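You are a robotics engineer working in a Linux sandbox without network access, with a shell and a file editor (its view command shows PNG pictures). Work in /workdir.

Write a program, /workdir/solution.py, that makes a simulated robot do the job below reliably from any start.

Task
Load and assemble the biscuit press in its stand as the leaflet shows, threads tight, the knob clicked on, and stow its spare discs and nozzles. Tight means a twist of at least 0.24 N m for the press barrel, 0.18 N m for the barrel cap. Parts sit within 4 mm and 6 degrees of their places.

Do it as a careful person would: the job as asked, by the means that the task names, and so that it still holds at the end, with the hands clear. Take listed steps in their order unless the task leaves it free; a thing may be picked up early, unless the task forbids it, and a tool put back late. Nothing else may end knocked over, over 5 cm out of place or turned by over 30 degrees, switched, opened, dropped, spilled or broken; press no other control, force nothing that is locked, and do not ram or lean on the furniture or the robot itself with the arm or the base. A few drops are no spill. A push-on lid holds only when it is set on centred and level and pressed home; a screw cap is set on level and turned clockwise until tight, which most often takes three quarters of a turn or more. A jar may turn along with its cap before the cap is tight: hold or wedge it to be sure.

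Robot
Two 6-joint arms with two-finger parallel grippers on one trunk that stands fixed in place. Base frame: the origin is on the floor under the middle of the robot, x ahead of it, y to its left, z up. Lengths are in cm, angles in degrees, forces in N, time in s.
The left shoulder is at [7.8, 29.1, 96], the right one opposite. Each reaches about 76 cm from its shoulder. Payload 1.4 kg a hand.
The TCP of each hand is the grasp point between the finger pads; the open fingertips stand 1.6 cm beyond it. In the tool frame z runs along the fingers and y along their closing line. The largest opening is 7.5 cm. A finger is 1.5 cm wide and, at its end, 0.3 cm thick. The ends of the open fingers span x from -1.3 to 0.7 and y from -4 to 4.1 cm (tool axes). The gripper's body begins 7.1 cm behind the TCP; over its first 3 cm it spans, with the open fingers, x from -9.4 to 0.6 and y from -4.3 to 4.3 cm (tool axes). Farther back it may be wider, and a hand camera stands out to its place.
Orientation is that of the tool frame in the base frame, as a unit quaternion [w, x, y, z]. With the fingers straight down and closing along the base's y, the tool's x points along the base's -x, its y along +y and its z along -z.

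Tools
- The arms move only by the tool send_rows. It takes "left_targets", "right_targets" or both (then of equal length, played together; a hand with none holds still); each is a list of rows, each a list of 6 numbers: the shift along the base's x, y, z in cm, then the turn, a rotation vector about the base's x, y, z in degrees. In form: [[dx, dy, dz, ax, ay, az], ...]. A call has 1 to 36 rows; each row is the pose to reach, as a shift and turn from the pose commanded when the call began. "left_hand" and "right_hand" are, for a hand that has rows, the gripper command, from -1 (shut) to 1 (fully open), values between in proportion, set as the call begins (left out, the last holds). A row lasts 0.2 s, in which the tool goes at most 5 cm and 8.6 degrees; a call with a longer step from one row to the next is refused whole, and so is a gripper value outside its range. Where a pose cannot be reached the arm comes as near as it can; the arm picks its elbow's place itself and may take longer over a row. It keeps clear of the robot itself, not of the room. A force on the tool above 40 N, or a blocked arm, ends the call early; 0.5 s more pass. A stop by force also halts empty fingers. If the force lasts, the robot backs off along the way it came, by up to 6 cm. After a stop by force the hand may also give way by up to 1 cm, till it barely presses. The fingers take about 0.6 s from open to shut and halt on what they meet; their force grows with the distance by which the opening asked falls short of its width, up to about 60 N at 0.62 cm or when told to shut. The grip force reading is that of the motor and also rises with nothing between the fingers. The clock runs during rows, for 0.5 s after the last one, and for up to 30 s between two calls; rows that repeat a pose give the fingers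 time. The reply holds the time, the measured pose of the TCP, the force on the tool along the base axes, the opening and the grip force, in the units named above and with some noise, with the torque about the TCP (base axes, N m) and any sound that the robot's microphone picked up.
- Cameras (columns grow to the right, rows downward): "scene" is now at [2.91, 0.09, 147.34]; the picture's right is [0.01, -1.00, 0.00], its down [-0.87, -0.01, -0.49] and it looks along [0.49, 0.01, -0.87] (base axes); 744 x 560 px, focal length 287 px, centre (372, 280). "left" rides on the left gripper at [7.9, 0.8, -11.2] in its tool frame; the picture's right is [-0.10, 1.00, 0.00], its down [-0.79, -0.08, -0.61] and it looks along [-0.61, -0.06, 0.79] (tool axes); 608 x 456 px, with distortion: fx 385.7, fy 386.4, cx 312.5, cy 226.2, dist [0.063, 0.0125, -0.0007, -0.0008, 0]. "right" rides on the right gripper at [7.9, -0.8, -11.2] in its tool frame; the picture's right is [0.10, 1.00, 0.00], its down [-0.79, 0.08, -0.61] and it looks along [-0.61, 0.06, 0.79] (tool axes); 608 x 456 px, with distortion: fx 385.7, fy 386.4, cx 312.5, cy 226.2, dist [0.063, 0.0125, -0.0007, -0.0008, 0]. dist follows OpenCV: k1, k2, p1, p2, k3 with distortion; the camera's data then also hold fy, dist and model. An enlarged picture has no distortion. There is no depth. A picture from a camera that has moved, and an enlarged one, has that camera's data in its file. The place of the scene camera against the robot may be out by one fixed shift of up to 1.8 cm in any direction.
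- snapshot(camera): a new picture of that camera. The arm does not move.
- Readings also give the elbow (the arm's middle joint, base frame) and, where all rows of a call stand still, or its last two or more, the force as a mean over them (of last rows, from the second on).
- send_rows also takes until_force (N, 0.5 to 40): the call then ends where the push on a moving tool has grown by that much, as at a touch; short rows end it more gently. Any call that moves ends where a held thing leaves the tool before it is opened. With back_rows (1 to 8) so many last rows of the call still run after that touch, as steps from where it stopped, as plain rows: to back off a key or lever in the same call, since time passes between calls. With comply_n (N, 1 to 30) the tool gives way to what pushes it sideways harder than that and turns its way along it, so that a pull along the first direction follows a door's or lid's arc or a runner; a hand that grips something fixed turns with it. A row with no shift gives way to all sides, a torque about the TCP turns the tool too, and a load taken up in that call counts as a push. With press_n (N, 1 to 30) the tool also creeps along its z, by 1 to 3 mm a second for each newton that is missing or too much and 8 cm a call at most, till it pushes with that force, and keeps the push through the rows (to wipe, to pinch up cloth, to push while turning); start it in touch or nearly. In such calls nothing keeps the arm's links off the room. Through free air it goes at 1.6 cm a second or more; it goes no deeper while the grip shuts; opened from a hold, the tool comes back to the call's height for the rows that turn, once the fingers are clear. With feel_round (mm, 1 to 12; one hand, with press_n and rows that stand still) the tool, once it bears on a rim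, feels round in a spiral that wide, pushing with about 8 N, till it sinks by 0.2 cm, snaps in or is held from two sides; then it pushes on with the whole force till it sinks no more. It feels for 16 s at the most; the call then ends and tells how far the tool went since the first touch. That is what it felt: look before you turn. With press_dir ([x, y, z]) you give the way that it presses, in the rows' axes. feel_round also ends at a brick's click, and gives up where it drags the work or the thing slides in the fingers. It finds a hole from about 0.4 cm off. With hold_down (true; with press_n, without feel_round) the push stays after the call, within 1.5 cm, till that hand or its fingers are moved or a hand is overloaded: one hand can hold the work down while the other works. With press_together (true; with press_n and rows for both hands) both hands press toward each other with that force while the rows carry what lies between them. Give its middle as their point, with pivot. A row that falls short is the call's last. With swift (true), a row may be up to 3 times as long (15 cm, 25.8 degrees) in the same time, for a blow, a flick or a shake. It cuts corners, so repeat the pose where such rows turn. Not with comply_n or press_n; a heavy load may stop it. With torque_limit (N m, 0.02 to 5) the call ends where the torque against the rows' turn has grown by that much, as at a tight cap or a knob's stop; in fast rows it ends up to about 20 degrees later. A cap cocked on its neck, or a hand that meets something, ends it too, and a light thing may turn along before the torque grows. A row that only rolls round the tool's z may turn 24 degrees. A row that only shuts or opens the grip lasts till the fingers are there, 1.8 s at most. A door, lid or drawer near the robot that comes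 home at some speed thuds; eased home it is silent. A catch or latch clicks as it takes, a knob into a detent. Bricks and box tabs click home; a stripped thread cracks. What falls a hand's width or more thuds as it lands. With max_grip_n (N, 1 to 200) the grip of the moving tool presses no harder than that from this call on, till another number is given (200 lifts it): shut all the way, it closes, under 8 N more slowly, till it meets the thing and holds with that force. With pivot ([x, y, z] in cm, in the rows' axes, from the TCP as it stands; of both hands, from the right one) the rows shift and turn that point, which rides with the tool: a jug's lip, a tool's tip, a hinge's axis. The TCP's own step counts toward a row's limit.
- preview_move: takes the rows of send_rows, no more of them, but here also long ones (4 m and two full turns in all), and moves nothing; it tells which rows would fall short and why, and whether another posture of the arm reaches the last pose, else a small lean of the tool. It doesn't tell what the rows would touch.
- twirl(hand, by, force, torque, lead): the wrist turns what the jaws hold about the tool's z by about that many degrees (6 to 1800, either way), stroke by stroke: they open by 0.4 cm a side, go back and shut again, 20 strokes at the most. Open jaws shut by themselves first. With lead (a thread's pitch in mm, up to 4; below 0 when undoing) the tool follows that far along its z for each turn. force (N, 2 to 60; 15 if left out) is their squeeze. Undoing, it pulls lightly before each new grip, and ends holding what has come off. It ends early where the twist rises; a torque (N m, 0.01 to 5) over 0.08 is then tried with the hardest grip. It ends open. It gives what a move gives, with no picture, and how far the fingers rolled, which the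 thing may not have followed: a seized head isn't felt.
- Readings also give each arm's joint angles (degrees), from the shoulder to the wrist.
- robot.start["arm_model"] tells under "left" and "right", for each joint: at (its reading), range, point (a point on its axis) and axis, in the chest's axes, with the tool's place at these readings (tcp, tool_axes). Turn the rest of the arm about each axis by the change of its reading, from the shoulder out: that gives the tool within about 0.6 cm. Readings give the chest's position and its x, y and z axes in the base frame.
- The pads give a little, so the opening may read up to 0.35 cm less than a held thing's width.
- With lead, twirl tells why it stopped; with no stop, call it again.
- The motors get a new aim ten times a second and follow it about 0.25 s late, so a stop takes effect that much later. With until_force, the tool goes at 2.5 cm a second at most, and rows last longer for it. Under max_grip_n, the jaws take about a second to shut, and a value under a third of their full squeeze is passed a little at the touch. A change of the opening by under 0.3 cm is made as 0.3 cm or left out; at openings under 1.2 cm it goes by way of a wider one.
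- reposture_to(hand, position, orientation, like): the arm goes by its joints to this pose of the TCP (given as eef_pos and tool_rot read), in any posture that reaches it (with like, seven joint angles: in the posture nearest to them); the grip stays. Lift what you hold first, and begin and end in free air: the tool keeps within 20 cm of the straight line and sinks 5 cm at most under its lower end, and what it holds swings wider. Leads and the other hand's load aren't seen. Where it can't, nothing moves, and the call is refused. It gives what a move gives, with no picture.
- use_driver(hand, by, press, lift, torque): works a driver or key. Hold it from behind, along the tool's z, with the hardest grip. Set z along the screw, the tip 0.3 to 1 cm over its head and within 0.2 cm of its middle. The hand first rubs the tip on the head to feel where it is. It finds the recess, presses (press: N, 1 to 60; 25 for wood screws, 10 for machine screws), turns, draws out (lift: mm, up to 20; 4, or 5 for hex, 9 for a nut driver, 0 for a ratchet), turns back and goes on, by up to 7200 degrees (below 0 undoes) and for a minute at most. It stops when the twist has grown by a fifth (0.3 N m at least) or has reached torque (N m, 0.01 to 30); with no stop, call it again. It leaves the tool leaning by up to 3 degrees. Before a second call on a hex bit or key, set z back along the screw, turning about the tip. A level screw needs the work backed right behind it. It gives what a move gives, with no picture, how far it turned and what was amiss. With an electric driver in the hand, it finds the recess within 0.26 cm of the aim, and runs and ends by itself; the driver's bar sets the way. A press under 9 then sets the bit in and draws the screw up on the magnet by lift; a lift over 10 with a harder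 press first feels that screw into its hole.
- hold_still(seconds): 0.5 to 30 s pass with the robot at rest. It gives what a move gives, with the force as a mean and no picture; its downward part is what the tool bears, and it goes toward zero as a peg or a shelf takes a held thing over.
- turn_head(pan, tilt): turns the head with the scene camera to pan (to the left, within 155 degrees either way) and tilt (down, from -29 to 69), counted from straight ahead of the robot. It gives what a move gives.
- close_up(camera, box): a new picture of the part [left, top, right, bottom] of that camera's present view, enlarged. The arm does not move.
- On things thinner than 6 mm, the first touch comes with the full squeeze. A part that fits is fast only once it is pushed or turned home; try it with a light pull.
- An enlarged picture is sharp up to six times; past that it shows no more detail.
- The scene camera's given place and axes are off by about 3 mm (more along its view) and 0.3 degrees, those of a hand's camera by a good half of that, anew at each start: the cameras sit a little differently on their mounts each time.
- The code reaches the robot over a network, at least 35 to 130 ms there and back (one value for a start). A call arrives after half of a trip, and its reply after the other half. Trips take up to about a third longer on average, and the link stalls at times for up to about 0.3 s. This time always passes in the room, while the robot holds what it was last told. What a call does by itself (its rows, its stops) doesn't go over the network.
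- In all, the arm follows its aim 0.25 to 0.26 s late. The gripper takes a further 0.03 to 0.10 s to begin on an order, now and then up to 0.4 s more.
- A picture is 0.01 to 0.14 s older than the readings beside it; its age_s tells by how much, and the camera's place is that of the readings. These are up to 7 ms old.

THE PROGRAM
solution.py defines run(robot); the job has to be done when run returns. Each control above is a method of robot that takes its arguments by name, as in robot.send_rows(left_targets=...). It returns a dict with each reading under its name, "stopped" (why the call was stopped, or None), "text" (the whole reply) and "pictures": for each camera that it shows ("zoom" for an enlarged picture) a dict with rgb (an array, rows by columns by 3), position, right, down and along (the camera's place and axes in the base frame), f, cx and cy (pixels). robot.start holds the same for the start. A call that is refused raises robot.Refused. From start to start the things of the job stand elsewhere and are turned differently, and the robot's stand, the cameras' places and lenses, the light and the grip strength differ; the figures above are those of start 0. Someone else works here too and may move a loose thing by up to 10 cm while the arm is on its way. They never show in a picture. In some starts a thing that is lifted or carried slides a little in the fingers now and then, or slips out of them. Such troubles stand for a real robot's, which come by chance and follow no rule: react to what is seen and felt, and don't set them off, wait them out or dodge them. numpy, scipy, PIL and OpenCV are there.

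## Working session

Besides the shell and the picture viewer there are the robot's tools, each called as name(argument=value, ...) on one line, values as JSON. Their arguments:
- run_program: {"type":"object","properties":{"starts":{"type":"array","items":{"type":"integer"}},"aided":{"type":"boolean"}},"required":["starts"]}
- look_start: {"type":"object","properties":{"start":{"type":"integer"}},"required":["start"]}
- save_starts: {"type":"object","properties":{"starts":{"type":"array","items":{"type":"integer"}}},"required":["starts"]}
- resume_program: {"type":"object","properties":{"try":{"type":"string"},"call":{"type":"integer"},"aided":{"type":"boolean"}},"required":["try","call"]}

Start 0 reads:
t: 0.0
left_eef_pos: [29.18, 16.09, 100.75]
left_tool_rot: [-0.002, 0.004, 1.0, -0.01]
left_contact_force: [-0.5, -0.7, 0.5]
left_moment: [0.01, -0.01, 0.01]
left_opening: 7.49
left_finger_force: 0.1
left_joint angles: [26.2, 8.0, 0.0, 89.8, 81.8, 88.9, 25.8]
left_elbow: [11.12, 27.5, 122.09]
right_eef_pos: [25.76, -8.09, 101.68]
right_tool_rot: [-0.003, -0.01, 1.0, 0.012]
right_contact_force: [-0.9, -0.7, 0.4]
right_moment: [-0.01, -0.04, 0.0]
right_opening: 7.49
right_finger_force: 0.0
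right_joint angles: [41.7, 12.0, 0.0, 83.0, 84.4, 88.8, 40.6]
right_elbow: [11.58, -24.98, 121.8]
chest position: [0.02, -0.02, 96.0]
chest axes: [[1.0, 0.0, 0.0], [0.0, 1.0, 0.0], [0.0, 0.0, 1.0]]
head pan, tilt: [0.7, 60.4]
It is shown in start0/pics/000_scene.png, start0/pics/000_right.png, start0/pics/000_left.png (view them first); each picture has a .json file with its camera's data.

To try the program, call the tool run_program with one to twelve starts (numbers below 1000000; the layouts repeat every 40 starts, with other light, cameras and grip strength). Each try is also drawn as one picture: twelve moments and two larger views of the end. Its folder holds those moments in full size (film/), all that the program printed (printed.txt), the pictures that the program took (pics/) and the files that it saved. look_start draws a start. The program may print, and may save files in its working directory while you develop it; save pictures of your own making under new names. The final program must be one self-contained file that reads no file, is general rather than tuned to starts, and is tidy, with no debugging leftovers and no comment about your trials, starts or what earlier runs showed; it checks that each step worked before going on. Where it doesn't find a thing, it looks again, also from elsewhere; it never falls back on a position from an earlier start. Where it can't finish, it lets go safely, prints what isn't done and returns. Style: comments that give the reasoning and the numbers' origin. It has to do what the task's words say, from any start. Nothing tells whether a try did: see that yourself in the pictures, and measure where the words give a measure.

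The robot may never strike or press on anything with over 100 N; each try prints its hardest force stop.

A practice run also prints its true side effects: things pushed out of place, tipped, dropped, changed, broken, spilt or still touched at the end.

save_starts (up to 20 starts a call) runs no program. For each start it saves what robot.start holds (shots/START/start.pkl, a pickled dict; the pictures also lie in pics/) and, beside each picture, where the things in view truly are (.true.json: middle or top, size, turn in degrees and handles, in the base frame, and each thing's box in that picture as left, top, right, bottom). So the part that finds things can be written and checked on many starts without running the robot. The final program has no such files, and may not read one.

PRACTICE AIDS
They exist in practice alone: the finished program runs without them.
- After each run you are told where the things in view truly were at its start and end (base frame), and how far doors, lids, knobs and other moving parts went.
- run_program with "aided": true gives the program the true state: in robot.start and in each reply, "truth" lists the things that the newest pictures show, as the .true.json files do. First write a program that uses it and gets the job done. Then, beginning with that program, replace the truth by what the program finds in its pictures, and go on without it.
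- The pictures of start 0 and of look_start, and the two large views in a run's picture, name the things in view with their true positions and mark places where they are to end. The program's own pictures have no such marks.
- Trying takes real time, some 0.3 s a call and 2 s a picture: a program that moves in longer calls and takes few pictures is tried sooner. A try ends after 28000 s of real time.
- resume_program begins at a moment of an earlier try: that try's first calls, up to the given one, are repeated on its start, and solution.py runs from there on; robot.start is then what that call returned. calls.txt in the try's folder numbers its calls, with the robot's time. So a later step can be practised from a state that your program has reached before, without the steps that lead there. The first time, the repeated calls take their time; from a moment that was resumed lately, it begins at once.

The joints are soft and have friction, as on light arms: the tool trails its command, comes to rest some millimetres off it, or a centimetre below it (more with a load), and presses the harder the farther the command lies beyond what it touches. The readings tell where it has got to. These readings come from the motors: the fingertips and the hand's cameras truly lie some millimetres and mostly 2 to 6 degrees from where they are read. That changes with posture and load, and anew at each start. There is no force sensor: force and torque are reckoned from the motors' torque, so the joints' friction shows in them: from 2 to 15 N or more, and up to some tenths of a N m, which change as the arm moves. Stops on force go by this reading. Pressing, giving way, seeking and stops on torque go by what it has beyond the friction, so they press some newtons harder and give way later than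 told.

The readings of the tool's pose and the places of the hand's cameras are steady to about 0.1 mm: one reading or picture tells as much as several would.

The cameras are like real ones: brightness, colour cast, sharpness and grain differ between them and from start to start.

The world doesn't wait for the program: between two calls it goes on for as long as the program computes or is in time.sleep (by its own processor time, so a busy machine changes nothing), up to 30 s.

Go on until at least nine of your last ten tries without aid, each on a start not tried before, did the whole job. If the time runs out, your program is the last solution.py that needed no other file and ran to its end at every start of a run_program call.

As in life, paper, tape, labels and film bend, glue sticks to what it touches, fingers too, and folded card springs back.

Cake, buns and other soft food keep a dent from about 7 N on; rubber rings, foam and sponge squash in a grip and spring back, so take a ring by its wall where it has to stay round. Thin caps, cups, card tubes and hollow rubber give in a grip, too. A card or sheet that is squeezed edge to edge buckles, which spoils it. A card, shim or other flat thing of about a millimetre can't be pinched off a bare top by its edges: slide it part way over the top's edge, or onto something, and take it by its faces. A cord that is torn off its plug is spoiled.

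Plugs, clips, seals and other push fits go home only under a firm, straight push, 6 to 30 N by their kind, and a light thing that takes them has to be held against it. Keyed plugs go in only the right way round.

```bash
cd /workdir; ls -laR . | head -50; nproc; free -g; python3 -c "import numpy, scipy, cv2, PIL; print(numpy.__version__, scipy.__version__, cv2.__version__, PIL.__version__)"; python3 --version; pip list 2>/dev/null
```

```text
.:
total 16
drwxr-xr-x  4 agent agent 4096 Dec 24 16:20 .
drwxr-xr-x 22 root  root  4096 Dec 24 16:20 ..
drwxr-xr-x  2 agent agent 4096 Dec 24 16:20 pics
drwxr-xr-x  3 agent agent 4096 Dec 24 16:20 start0

./pics:
total 8
drwxr-xr-x 2 agent agent 4096 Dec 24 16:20 .
drwxr-xr-x 4 agent agent 4096 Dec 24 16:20 ..

./start0:
total 12
drwxr-xr-x 3 agent agent 4096 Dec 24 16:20 .
drwxr-xr-x 4 agent agent 4096 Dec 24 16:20 ..
drwxr-xr-x 2 agent agent 4096 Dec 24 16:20 pics

./start0/pics:
total 1396
drwxr-xr-x 2 agent agent   4096 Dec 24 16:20 .
drwxr-xr-x 3 agent agent   4096 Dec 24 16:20 ..
-rw-r--r-- 1 agent agent    273 Jan  1  1970 000_left.json
-rw-r--r-- 1 agent agent 406460 Jan  1  1970 000_left.png
-rw-r--r-- 1 agent agent    274 Jan  1  1970 000_right.json
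-rw-r--r-- 1 agent agent 410299 Jan  1  1970 000_right.png
-rw-r--r-- 1 agent agent    194 Jan  1  1970 000_scene.json
-rw-r--r-- 1 agent agent 583344 Jan  1  1970 000_scene.png
2
               total        used        free      shared  buff/cache   available
Mem:               3           0           3           0           0           3
Swap:              0           0           0
2.3.5 1.16.1 4.12.0 12.3.0
Python 3.13.15
```

View /workdir/start0/pics/000_scene.png

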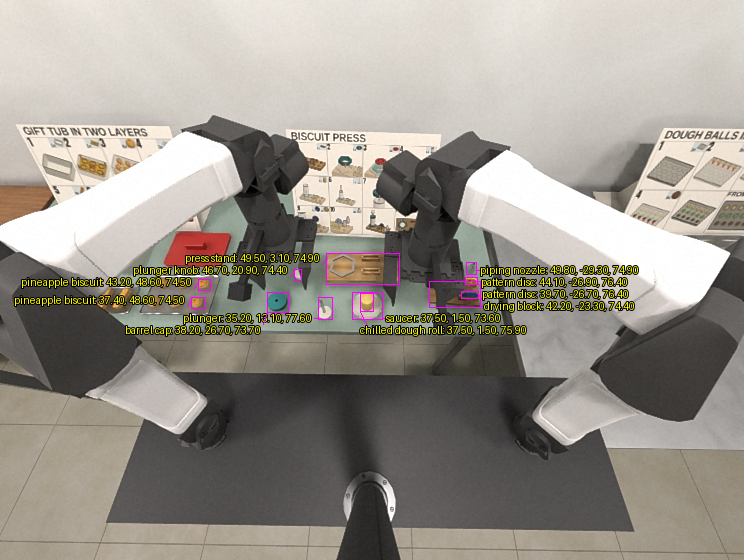

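View /workdir/start0/pics/000_right.png

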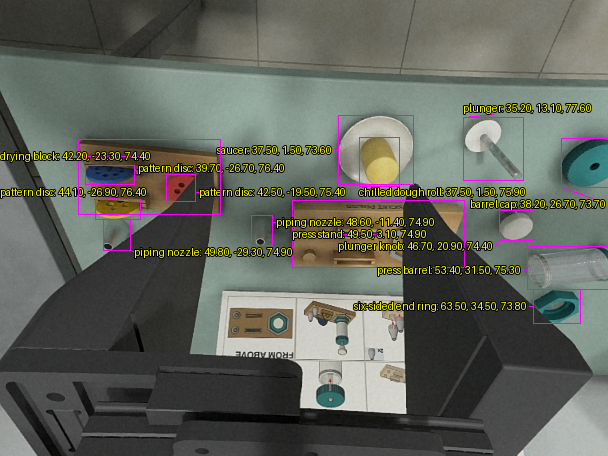

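View /workdir/start0/pics/000_left.png

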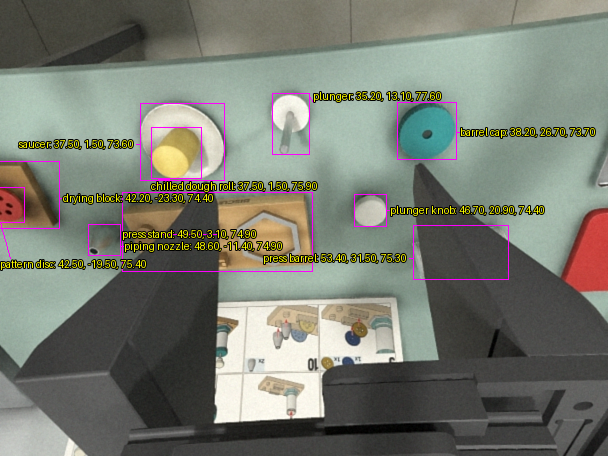

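save_starts(starts=[0,1,2,3,4,5,6,7,8,9,10,11,12,13,14,15,16,17,18,19])

```text
shots/0: start.pkl, pics/000_scene.true.json, pics/000_right.true.json, pics/000_left.true.json
shots/1: start.pkl, pics/000_scene.true.json, pics/000_right.true.json, pics/000_left.true.json
shots/2: start.pkl, pics/000_scene.true.json, pics/000_right.true.json, pics/000_left.true.json
shots/3: start.pkl, pics/000_scene.true.json, pics/000_right.true.json, pics/000_left.true.json
shots/4: start.pkl, pics/000_scene.true.json, pics/000_right.true.json, pics/000_left.true.json
shots/5: start.pkl, pics/000_scene.true.json, pics/000_right.true.json, pics/000_left.true.json
shots/6: start.pkl, pics/000_scene.true.json, pics/000_right.true.json, pics/000_left.true.json
shots/7: start.pkl, pics/000_scene.true.json, pics/000_right.true.json, pics/000_left.true.json
shots/8: start.pkl, pics/000_scene.true.json, pics/000_right.true.json, pics/000_left.true.json
shots/9: start.pkl, pics/000_scene.true.json, pics/000_right.true.json, pics/000_left.true.json
shots/10: start.pkl, pics/000_scene.true.json, pics/000_right.true.json, pics/000_left.true.json
shots/11: start.pkl, pics/000_scene.true.json, pics/000_right.true.json, pics/000_left.true.json
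shots/12: start.pkl, pics/000_scene.true.json, pics/000_right.true.json, pics/000_left.true.json
shots/13: start.pkl, pics/000_scene.true.json, pics/000_right.true.json, pics/000_left.true.json
shots/14: start.pkl, pics/000_scene.true.json, pics/000_right.true.json, pics/000_left.true.json
shots/15: start.pkl, pics/000_scene.true.json, pics/000_right.true.json, pics/000_left.true.json
shots/16: start.pkl, pics/000_scene.true.json, pics/000_right.true.json, pics/000_left.true.json
shots/17: start.pkl, pics/000_scene.true.json, pics/000_right.true.json, pics/000_left.true.json
shots/18: start.pkl, pics/000_scene.true.json, pics/000_right.true.json, pics/000_left.true.json
shots/19: start.pkl, pics/000_scene.true.json, pics/000_right.true.json, pics/000_left.true.json
```

```bash
cd /workdir; cat start0/pics/*.json; ls -R shots | head -30
```

```text
{"position": [21.3, 17.13, 112.09], "right": [0.106, 0.9942, -0.0217], "down": [0.788, -0.0707, 0.6116], "along": [0.6064, -0.0819, -0.7909], "f": 385.7, "cx": 312.5, "cy": 226.2, "fy": 386.4, "dist": [0.063, 0.0125, -0.0007, -0.0008, 0], "model": "radial", "age_s": 0.037}{"position": [17.93, -9.29, 112.88], "right": [-0.1155, 0.9931, 0.0235], "down": [0.7892, 0.0774, 0.6092], "along": [0.6031, 0.0889, -0.7927], "f": 385.7, "cx": 312.5, "cy": 226.2, "fy": 386.4, "dist": [0.063, 0.0125, -0.0007, -0.0008, 0], "model": "radial", "age_s": 0.052}{"position": [2.91, 0.09, 147.34], "right": [0.0124, -0.9999, 0.0], "down": [-0.8696, -0.0108, -0.4936], "along": [0.4936, 0.0061, -0.8697], "f": 286.9, "cx": 372.0, "cy": 280.0, "age_s": 0.024}shots:
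0
1
10
11
12
13
14
15
16
17
18
19
2
3
4
5
6
7
8
9

shots/0:
pics
start.pkl

shots/0/pics:
000_left.json
000_left.png
000_left.true.json
```

save_starts(starts=[20,21,22,23,24,25,26,27,28,29,30,31,32,33,34,35,36,37,38,39])

```text
shots/20: start.pkl, pics/000_scene.true.json, pics/000_right.true.json, pics/000_left.true.json
shots/21: start.pkl, pics/000_scene.true.json, pics/000_right.true.json, pics/000_left.true.json
shots/22: start.pkl, pics/000_scene.true.json, pics/000_right.true.json, pics/000_left.true.json
shots/23: start.pkl, pics/000_scene.true.json, pics/000_right.true.json, pics/000_left.true.json
shots/24: start.pkl, pics/000_scene.true.json, pics/000_right.true.json, pics/000_left.true.json
shots/25: start.pkl, pics/000_scene.true.json, pics/000_right.true.json, pics/000_left.true.json
shots/26: start.pkl, pics/000_scene.true.json, pics/000_right.true.json, pics/000_left.true.json
shots/27: start.pkl, pics/000_scene.true.json, pics/000_right.true.json, pics/000_left.true.json
shots/28: start.pkl, pics/000_scene.true.json, pics/000_right.true.json, pics/000_left.true.json
shots/29: start.pkl, pics/000_scene.true.json, pics/000_right.true.json, pics/000_left.true.json
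shots/30: start.pkl, pics/000_scene.true.json, pics/000_right.true.json, pics/000_left.true.json
shots/31: start.pkl, pics/000_scene.true.json, pics/000_right.true.json, pics/000_left.true.json
shots/32: start.pkl, pics/000_scene.true.json, pics/000_right.true.json, pics/000_left.true.json
shots/33: start.pkl, pics/000_scene.true.json, pics/000_right.true.json, pics/000_left.true.json
shots/34: start.pkl, pics/000_scene.true.json, pics/000_right.true.json, pics/000_left.true.json
shots/35: start.pkl, pics/000_scene.true.json, pics/000_right.true.json, pics/000_left.true.json
shots/36: start.pkl, pics/000_scene.true.json, pics/000_right.true.json, pics/000_left.true.json
shots/37: start.pkl, pics/000_scene.true.json, pics/000_right.true.json, pics/000_left.true.json
shots/38: start.pkl, pics/000_scene.true.json, pics/000_right.true.json, pics/000_left.true.json
shots/39: start.pkl, pics/000_scene.true.json, pics/000_right.true.json, pics/000_left.true.json
```

```bash
cd /workdir; python3 -c "
import json,pickle
for c in ['scene','right','left']:
    print(c); d=json.load(open(f'shots/0/pics/000_{c}.true.json'))
    print(json.dumps(d)[:6000])
s=pickle.load(open('shots/0/start.pkl','rb'))
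for k,v in s.items():
    if k!='pictures': print(k,v)
print({k:{a:(b if a!='rgb' else b.shape) for a,b in v.items()} for k,v in s['pictures'].items()})
"
```

```text
scene
{"time_s": 0.0, "things": [{"name": "press stand", "centre": [49.5, 3.1, 74.9], "size": [21.0, 9.5, 3.8], "yaw": -89.0, "tilt": 0, "foot_top_z": [73.0, 76.8], "box": [326, 253, 399, 284]}, {"name": "six-sided end ring", "centre": [63.5, 34.5, 73.8], "size": [5.6, 6.5, 1.6], "yaw": 115.0, "tilt": 0, "foot_top_z": [73.0, 74.6]}, {"name": "pattern disc", "centre": [42.5, -19.5, 75.4], "size": [4.4, 4.4, 0.4], "yaw": -94.0, "tilt": 0, "foot_top_z": [75.2, 75.6]}, {"name": "pattern disc", "centre": [44.1, -26.9, 76.4], "size": [4.4, 4.4, 0.4], "yaw": -94.0, "tilt": 93, "foot_top_z": [74.2, 78.6], "box": [465, 277, 477, 284]}, {"name": "pattern disc", "centre": [39.7, -26.7, 76.4], "size": [4.4, 4.4, 0.4], "yaw": -94.0, "tilt": 93, "foot_top_z": [74.2, 78.6], "box": [461, 291, 478, 298]}, {"name": "chilled dough roll", "centre": [37.5, 1.5, 75.9], "size": [3.5, 3.5, 5.0], "yaw": 76.0, "tilt": 0, "foot_top_z": [73.4, 78.4], "box": [360, 293, 373, 311]}, {"name": "plunger", "centre": [35.2, 13.1, 77.6], "size": [3.8, 3.8, 9.2], "yaw": -116.0, "tilt": 0, "foot_top_z": [73.0, 82.2], "box": [318, 297, 332, 319]}, {"name": "piping nozzle", "centre": [48.6, -11.4, 74.9], "size": [2.5, 2.4, 3.8], "yaw": 84.0, "tilt": 0, "foot_top_z": [73.0, 76.8]}, {"name": "piping nozzle", "centre": [49.8, -29.3, 74.9], "size": [2.5, 2.4, 3.8], "yaw": -101.0, "tilt": 0, "foot_top_z": [73.0, 76.8], "box": [466, 262, 476, 274]}, {"name": "press barrel", "centre": [53.4, 31.5, 75.3], "size": [4.5, 4.5, 10.0], "yaw": -79.0, "tilt": 90, "foot_top_z": [73.0, 77.5]}, {"name": "barrel cap", "centre": [38.2, 26.7, 73.7], "size": [5.4, 5.4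, 1.5], "yaw": -15.0, "tilt": 0, "foot_top_z": [73.0, 74.5], "box": [267, 292, 288, 312]}, {"name": "plunger knob", "centre": [46.7, 20.9, 74.4], "size": [3.6, 3.6, 2.9], "yaw": 9.0, "tilt": 0, "foot_top_z": [73.0, 75.9], "box": [294, 269, 301, 280]}, {"name": "saucer", "centre": [37.5, 1.5, 73.6], "size": [8.4, 8.2, 1.1], "yaw": 76.0, "tilt": 0, "foot_top_z": [73.0, 74.1], "box": [352, 292, 382, 319]}, {"name": "drying block", "centre": [42.2, -23.3, 74.4], "size": [14.0, 8.0, 2.8], "yaw": -94.0, "tilt": 0, "foot_top_z": [73.0, 75.8], "box": [429, 281, 480, 307]}, {"name": "pineapple biscuit", "centre": [37.4, 48.6, 74.5], "size": [3.0, 3.0, 2.1], "yaw": -70.0, "tilt": 0, "foot_top_z": [73.4, 75.5], "box": [191, 297, 204, 308]}, {"name": "pineapple biscuit", "centre": [43.2, 48.6, 74.5], "size": [3.0, 3.0, 2.1], "yaw": 170.0, "tilt": 0, "foot_top_z": [73.4, 75.5], "box": [198, 279, 210, 290]}]}
right
{"time_s": 0.0, "things": [{"name": "press stand", "centre": [49.5, 3.1, 74.9], "size": [21.0, 9.5, 3.8], "yaw": -89.0, "tilt": 0, "foot_top_z": [73.0, 76.8], "box": [292, 200, 464, 267]}, {"name": "six-sided end ring", "centre": [63.5, 34.5, 73.8], "size": [5.6, 6.5, 1.6], "yaw": 115.0, "tilt": 0, "foot_top_z": [73.0, 74.6], "box": [533, 289, 580, 323]}, {"name": "pattern disc", "centre": [42.5, -19.5, 75.4], "size": [4.4, 4.4, 0.4], "yaw": -94.0, "tilt": 0, "foot_top_z": [75.2, 75.6], "box": [166, 174, 195, 201]}, {"name": "pattern disc", "centre": [44.1, -26.9, 76.4], "size": [4.4, 4.4, 0.4], "yaw": -94.0, "tilt": 93, "foot_top_z": [74.2, 78.6], "box": [95, 199, 140, 219]}, {"name": "pattern disc", "centre": [39.7, -26.7, 76.4], "size": [4.4, 4.4, 0.4], "yaw": -94.0, "tilt": 93, "foot_top_z": [74.2, 78.6], "box": [85, 165, 134, 184]}, {"name": "chilled dough roll", "centre":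 [37.5, 1.5, 75.9], "size": [3.5, 3.5, 5.0], "yaw": 76.0, "tilt": 0, "foot_top_z": [73.4, 78.4], "box": [359, 137, 399, 186]}, {"name": "plunger", "centre": [35.2, 13.1, 77.6], "size": [3.8, 3.8, 9.2], "yaw": -116.0, "tilt": 0, "foot_top_z": [73.0, 82.2], "box": [463, 117, 523, 180]}, {"name": "piping nozzle", "centre": [48.6, -11.4, 74.9], "size": [2.5, 2.4, 3.8], "yaw": 84.0, "tilt": 0, "foot_top_z": [73.0, 76.8], "box": [251, 215, 272, 245]}, {"name": "piping nozzle", "centre": [49.8, -29.3, 74.9], "size": [2.5, 2.4, 3.8], "yaw": -101.0, "tilt": 0, "foot_top_z": [73.0, 76.8], "box": [103, 219, 130, 250]}, {"name": "press barrel", "centre": [53.4, 31.5, 75.3], "size": [4.5, 4.5, 10.0], "yaw": -79.0, "tilt": 90, "foot_top_z": [73.0, 77.5], "box": [527, 246, 627, 289]}, {"name": "barrel cap", "centre": [38.2, 26.7, 73.7], "size": [5.4, 5.4, 1.5], "yaw": -15.0, "tilt": 0, "foot_top_z": [73.0, 74.5], "box": [561, 138, 623, 187]}, {"name": "plunger knob", "centre": [46.7, 20.9, 74.4], "size": [3.6, 3.6, 2.9], "yaw": 9.0, "tilt": 0, "foot_top_z": [73.0, 75.9], "box": [499, 210, 533, 240]}, {"name": "saucer", "centre": [37.5, 1.5, 73.6], "size": [8.4, 8.2, 1.1], "yaw": 76.0, "tilt": 0, "foot_top_z": [73.0, 74.1], "box": [338, 115, 413, 184]}, {"name": "drying block", "centre": [42.2, -23.3, 74.4], "size": [14.0, 8.0, 2.8], "yaw": -94.0, "tilt": 0, "foot_top_z": [73.0, 75.8], "box": [78, 139, 220, 214]}, {"name": "pineapple biscuit", "centre": [37.4, 48.6, 74.5], "size": [3.0, 3.0, 2.1], "yaw": -70.0, "tilt": 0, "foot_top_z": [73.4, 75.5]}, {"name": "pineapple biscuit", "centre": [43.2, 48.6, 74.5], "size": [3.0, 3.0, 2.1], "yaw": 170.0, "tilt": 0, "foot_top_z": [73.4, 75.5]}]}
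left
{"time_s": 0.0, "things": [{"name": "press stand", "centre": [49.5, 3.1, 74.9], "size": [21.0, 9.5, 3.8], "yaw": -89.0, "tilt": 0, "foot_top_z": [73.0, 76.8], "box": [122, 192, 312, 271]}, {"name": "six-sided end ring", "centre": [63.5, 34.5, 73.8], "size": [5.6, 6.5, 1.6], "yaw": 115.0, "tilt": 0, "foot_top_z": [73.0, 74.6]}, {"name": "pattern disc", "centre": [42.5, -19.5, 75.4], "size": [4.4, 4.4, 0.4], "yaw": -94.0, "tilt": 0, "foot_top_z": [75.2, 75.6], "box": [-3, 187, 24, 222]}, {"name": "pattern disc", "centre": [44.1, -26.9, 76.4], "size": [4.4, 4.4, 0.4], "yaw": -94.0, "tilt": 93, "foot_top_z": [74.2, 78.6]}, {"name": "pattern disc", "centre": [39.7, -26.7, 76.4], "size": [4.4, 4.4, 0.4], "yaw": -94.0, "tilt": 93, "foot_top_z": [74.2, 78.6]}, {"name": "chilled dough roll", "centre": [37.5, 1.5, 75.9], "size": [3.5, 3.5, 5.0], "yaw": 76.0, "tilt": 0, "foot_top_z": [73.4, 78.4], "box": [151, 127, 201, 178]}, {"name": "plunger", "centre": [35.2, 13.1, 77.6], "size": [3.8, 3.8, 9.2], "yaw": -116.0, "tilt": 0, "foot_top_z": [73.0, 82.2], "box": [272, 93, 309, 154]}, {"name": "piping nozzle", "centre": [48.6, -11.4, 74.9], "size": [2.5, 2.4, 3.8], "yaw": 84.0, "tilt": 0, "foot_top_z": [73.0, 76.8], "box": [88, 224, 120, 255]}, {"name": "piping nozzle", "centre": [49.8, -29.3, 74.9], "size": [2.5, 2.4, 3.8], "yaw": -101.0, "tilt": 0, "foot_top_z": [73.0, 76.8]}, {"name": "press barrel", "centre": [53.4, 31.5, 75.3], "size": [4.5, 4.5, 10.0], "yaw": -79.0, "tilt": 90, "foot_top_z": [73.0, 77.5], "box": [413, 225, 508, 279]}, {"name": "barrel cap", "centre": [38.2, 26.7, 73.7], "size": [5.4, 5.4, 1.5], "yaw": -15.0, "tilt": 0, "foot_top_z": [73.0, 74.5], "box": [397, 102, 456, 159]}, {"name": "plunger knob", "centre": [46.7, 20.9, 74.4], "size": [3.6, 3.6, 2.9], "yaw":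 9.0, "tilt": 0, "foot_top_z": [73.0, 75.9], "box": [354, 194, 386, 226]}, {"name": "saucer", "centre": [37.5, 1.5, 73.6], "size": [8.4, 8.2, 1.1], "yaw": 76.0, "tilt": 0, "foot_top_z": [73.0, 74.1], "box": [140, 103, 224, 180]}, {"name": "drying block", "centre": [42.2, -23.3, 74.4], "size": [14.0, 8.0, 2.8], "yaw": -94.0, "tilt": 0, "foot_top_z": [73.0, 75.8], "box": [-3, 161, 59, 228]}, {"name": "pineapple biscuit", "centre": [37.4, 48.6, 74.5], "size": [3.0, 3.0, 2.1], "yaw": -70.0, "tilt": 0, "foot_top_z": [73.4, 75.5]}, {"name": "pineapple biscuit", "centre": [43.2, 48.6, 74.5], "size": [3.0, 3.0, 2.1], "yaw": 170.0, "tilt": 0, "foot_top_z": [73.4, 75.5]}]}
stopped None
text t: 0.0
left_eef_pos: [29.18, 16.09, 100.75]
left_tool_rot: [-0.002, 0.004, 1.0, -0.01]
left_contact_force: [-0.5, -0.7, 0.5]
left_moment: [0.01, -0.01, 0.01]
left_opening: 7.49
left_finger_force: 0.1
left_joint angles: [26.2, 8.0, 0.0, 89.8, 81.8, 88.9, 25.8]
left_elbow: [11.12, 27.5, 122.09]
right_eef_pos: [25.76, -8.09, 101.68]
right_tool_rot: [-0.003, -0.01, 1.0, 0.012]
right_contact_force: [-0.9, -0.7, 0.4]
right_moment: [-0.01, -0.04, 0.0]
right_opening: 7.49
right_finger_force: 0.0
right_joint angles: [41.7, 12.0, 0.0, 83.0, 84.4, 88.8, 40.6]
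right_elbow: [11.58, -24.98, 121.8]
chest position: [0.02, -0.02, 96.0]
chest axes: [[1.0, 0.0, 0.0], [0.0, 1.0, 0.0], [0.0, 0.0, 1.0]]
head pan, tilt: [0.7, 60.4]
t 0.0
left_eef_pos [29.18, 16.09, 100.75]
left_tool_rot [-0.002, 0.004, 1.0, -0.01]
left_contact_force [-0.5, -0.7, 0.5]
left_moment [0.01, -0.01, 0.01]
left_opening 7.49
left_finger_force 0.1
left_joint angles [26.2, 8.0, 0.0, 89.8, 81.8, 88.9, 25.8]
left_elbow [11.12, 27.5, 122.09]
right_eef_pos [25.76, -8.09, 101.68]
right_tool_rot [-0.003, -0.01, 1.0, 0.012]
right_contact_force [-0.9, -0.7, 0.4]
right_moment [-0.01, -0.04, 0.0]
right_opening 7.49
right_finger_force 0.0
right_joint angles [41.7, 12.0, 0.0, 83.0, 84.4, 88.8, 40.6]
right_elbow [11.58, -24.98, 121.8]
chest position [0.02, -0.02, 96.0]
chest axes [[1.0, 0.0, 0.0], [0.0, 1.0, 0.0], [0.0, 0.0, 1.0]]
head pan, tilt [0.7, 60.4]
arm_model {'left': {'at': [26.21, 8.0, 0.0, 89.82, 81.81, 88.87, 25.78], 'range': [[-148.0, 173.0], [-88.0, 118.0], [0.0, 0.0], [2.0, 175.0], [-88.0, 88.0], [2.0, 178.0], [-118.0, 118.0]], 'point': [[6.0, 30.0, -4.09], [7.79, 29.11, 0.0], [7.79, 29.11, 0.0], [11.09, 27.49, 26.14], [33.6, 16.41, 28.75], [37.19, 14.65, 21.38], [33.63, 16.32, 17.82]], 'axis': [[0.0, 0.0, -1.0], [0.4417, 0.8972, 0.0], [0.0, 0.0, 0.0], [0.4417, 0.8972, 0.0], [0.4417, 0.8972, 0.0], [0.8971, -0.4417, 0.0064], [0.003, 0.0206, 0.9998]], 'slides': [False, False, False, False, False, False, False], 'tcp': [29.19, 16.08, 4.74], 'tool_axes': [[-1.0, 0.0076, 0.0029], [0.0076, 0.9998, -0.0206], [-0.003, -0.0206, -0.9998]]}, 'right': {'at': [41.67, 12.0, 0.0, 82.97, 84.39, 88.75, 40.56], 'range': [[-148.0, 173.0], [-88.0, 118.0], [0.0, 0.0], [2.0, 175.0], [-88.0, 88.0], [2.0, 178.0], [-118.0, 118.0]], 'point': [[6.0, -30.0, -4.09], [7.49, -28.67, 0.0], [7.49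, -28.67, 0.0], [11.59, -25.02, 25.82], [30.21, -8.45, 29.68], [33.23, -5.77, 22.32], [30.25, -8.31, 18.75]], 'axis': [[0.0, 0.0, 1.0], [-0.6648, 0.747, 0.0], [0.0, 0.0, 0.0], [-0.6648, 0.747, 0.0], [-0.6648, 0.747, 0.0], [-0.747, -0.6648, -0.0111], [-0.0062, 0.0236, -0.9997]], 'slides': [False, False, False, False, False, False, False], 'tcp': [25.77, -8.09, 5.68], 'tool_axes': [[-0.9998, -0.0194, 0.0057], [-0.0193, 0.9995, 0.0237], [-0.0062, 0.0236, -0.9997]]}}
{'scene': {'position': array([2.9100e+00, 9.0000e-02, 1.4734e+02]), 'right': array([ 0.0124, -0.9999,  0.    ]), 'down': array([-0.8696, -0.0108, -0.4936]), 'along': array([ 0.4936,  0.0061, -0.8697]), 'f': 286.9, 'cx': 372.0, 'cy': 280.0, 'age_s': 0.024, 'rgb': (560, 744, 3)}, 'right': {'position': array([ 17.93,  -9.29, 112.88]), 'right': array([-0.1155,  0.9931,  0.0235]), 'down': array([0.7892, 0.0774, 0.6092]), 'along': array([ 0.6031,  0.0889, -0.7927]), 'f': 385.7, 'cx': 312.5, 'cy': 226.2, 'fy': 386.4, 'dist': array([ 0.063 ,  0.0125, -0.0007, -0.0008,  0.    ]), 'model': 'radial', 'age_s': 0.052, 'rgb': (456, 608, 3)}, 'left': {'position': array([ 21.3 ,  17.13, 112.09]), 'right': array([ 0.106 ,  0.9942, -0.0217]), 'down': array([ 0.788 , -0.0707,  0.6116]), 'along': array([ 0.6064, -0.0819, -0.7909]), 'f': 385.7, 'cx': 312.5, 'cy': 226.2, 'fy': 386.4, 'dist': array([ 0.063 ,  0.0125, -0.0007, -0.0008,  0.    ]), 'model': 'radial', 'age_s': 0.037, 'rgb': (456, 608, 3)}}
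```

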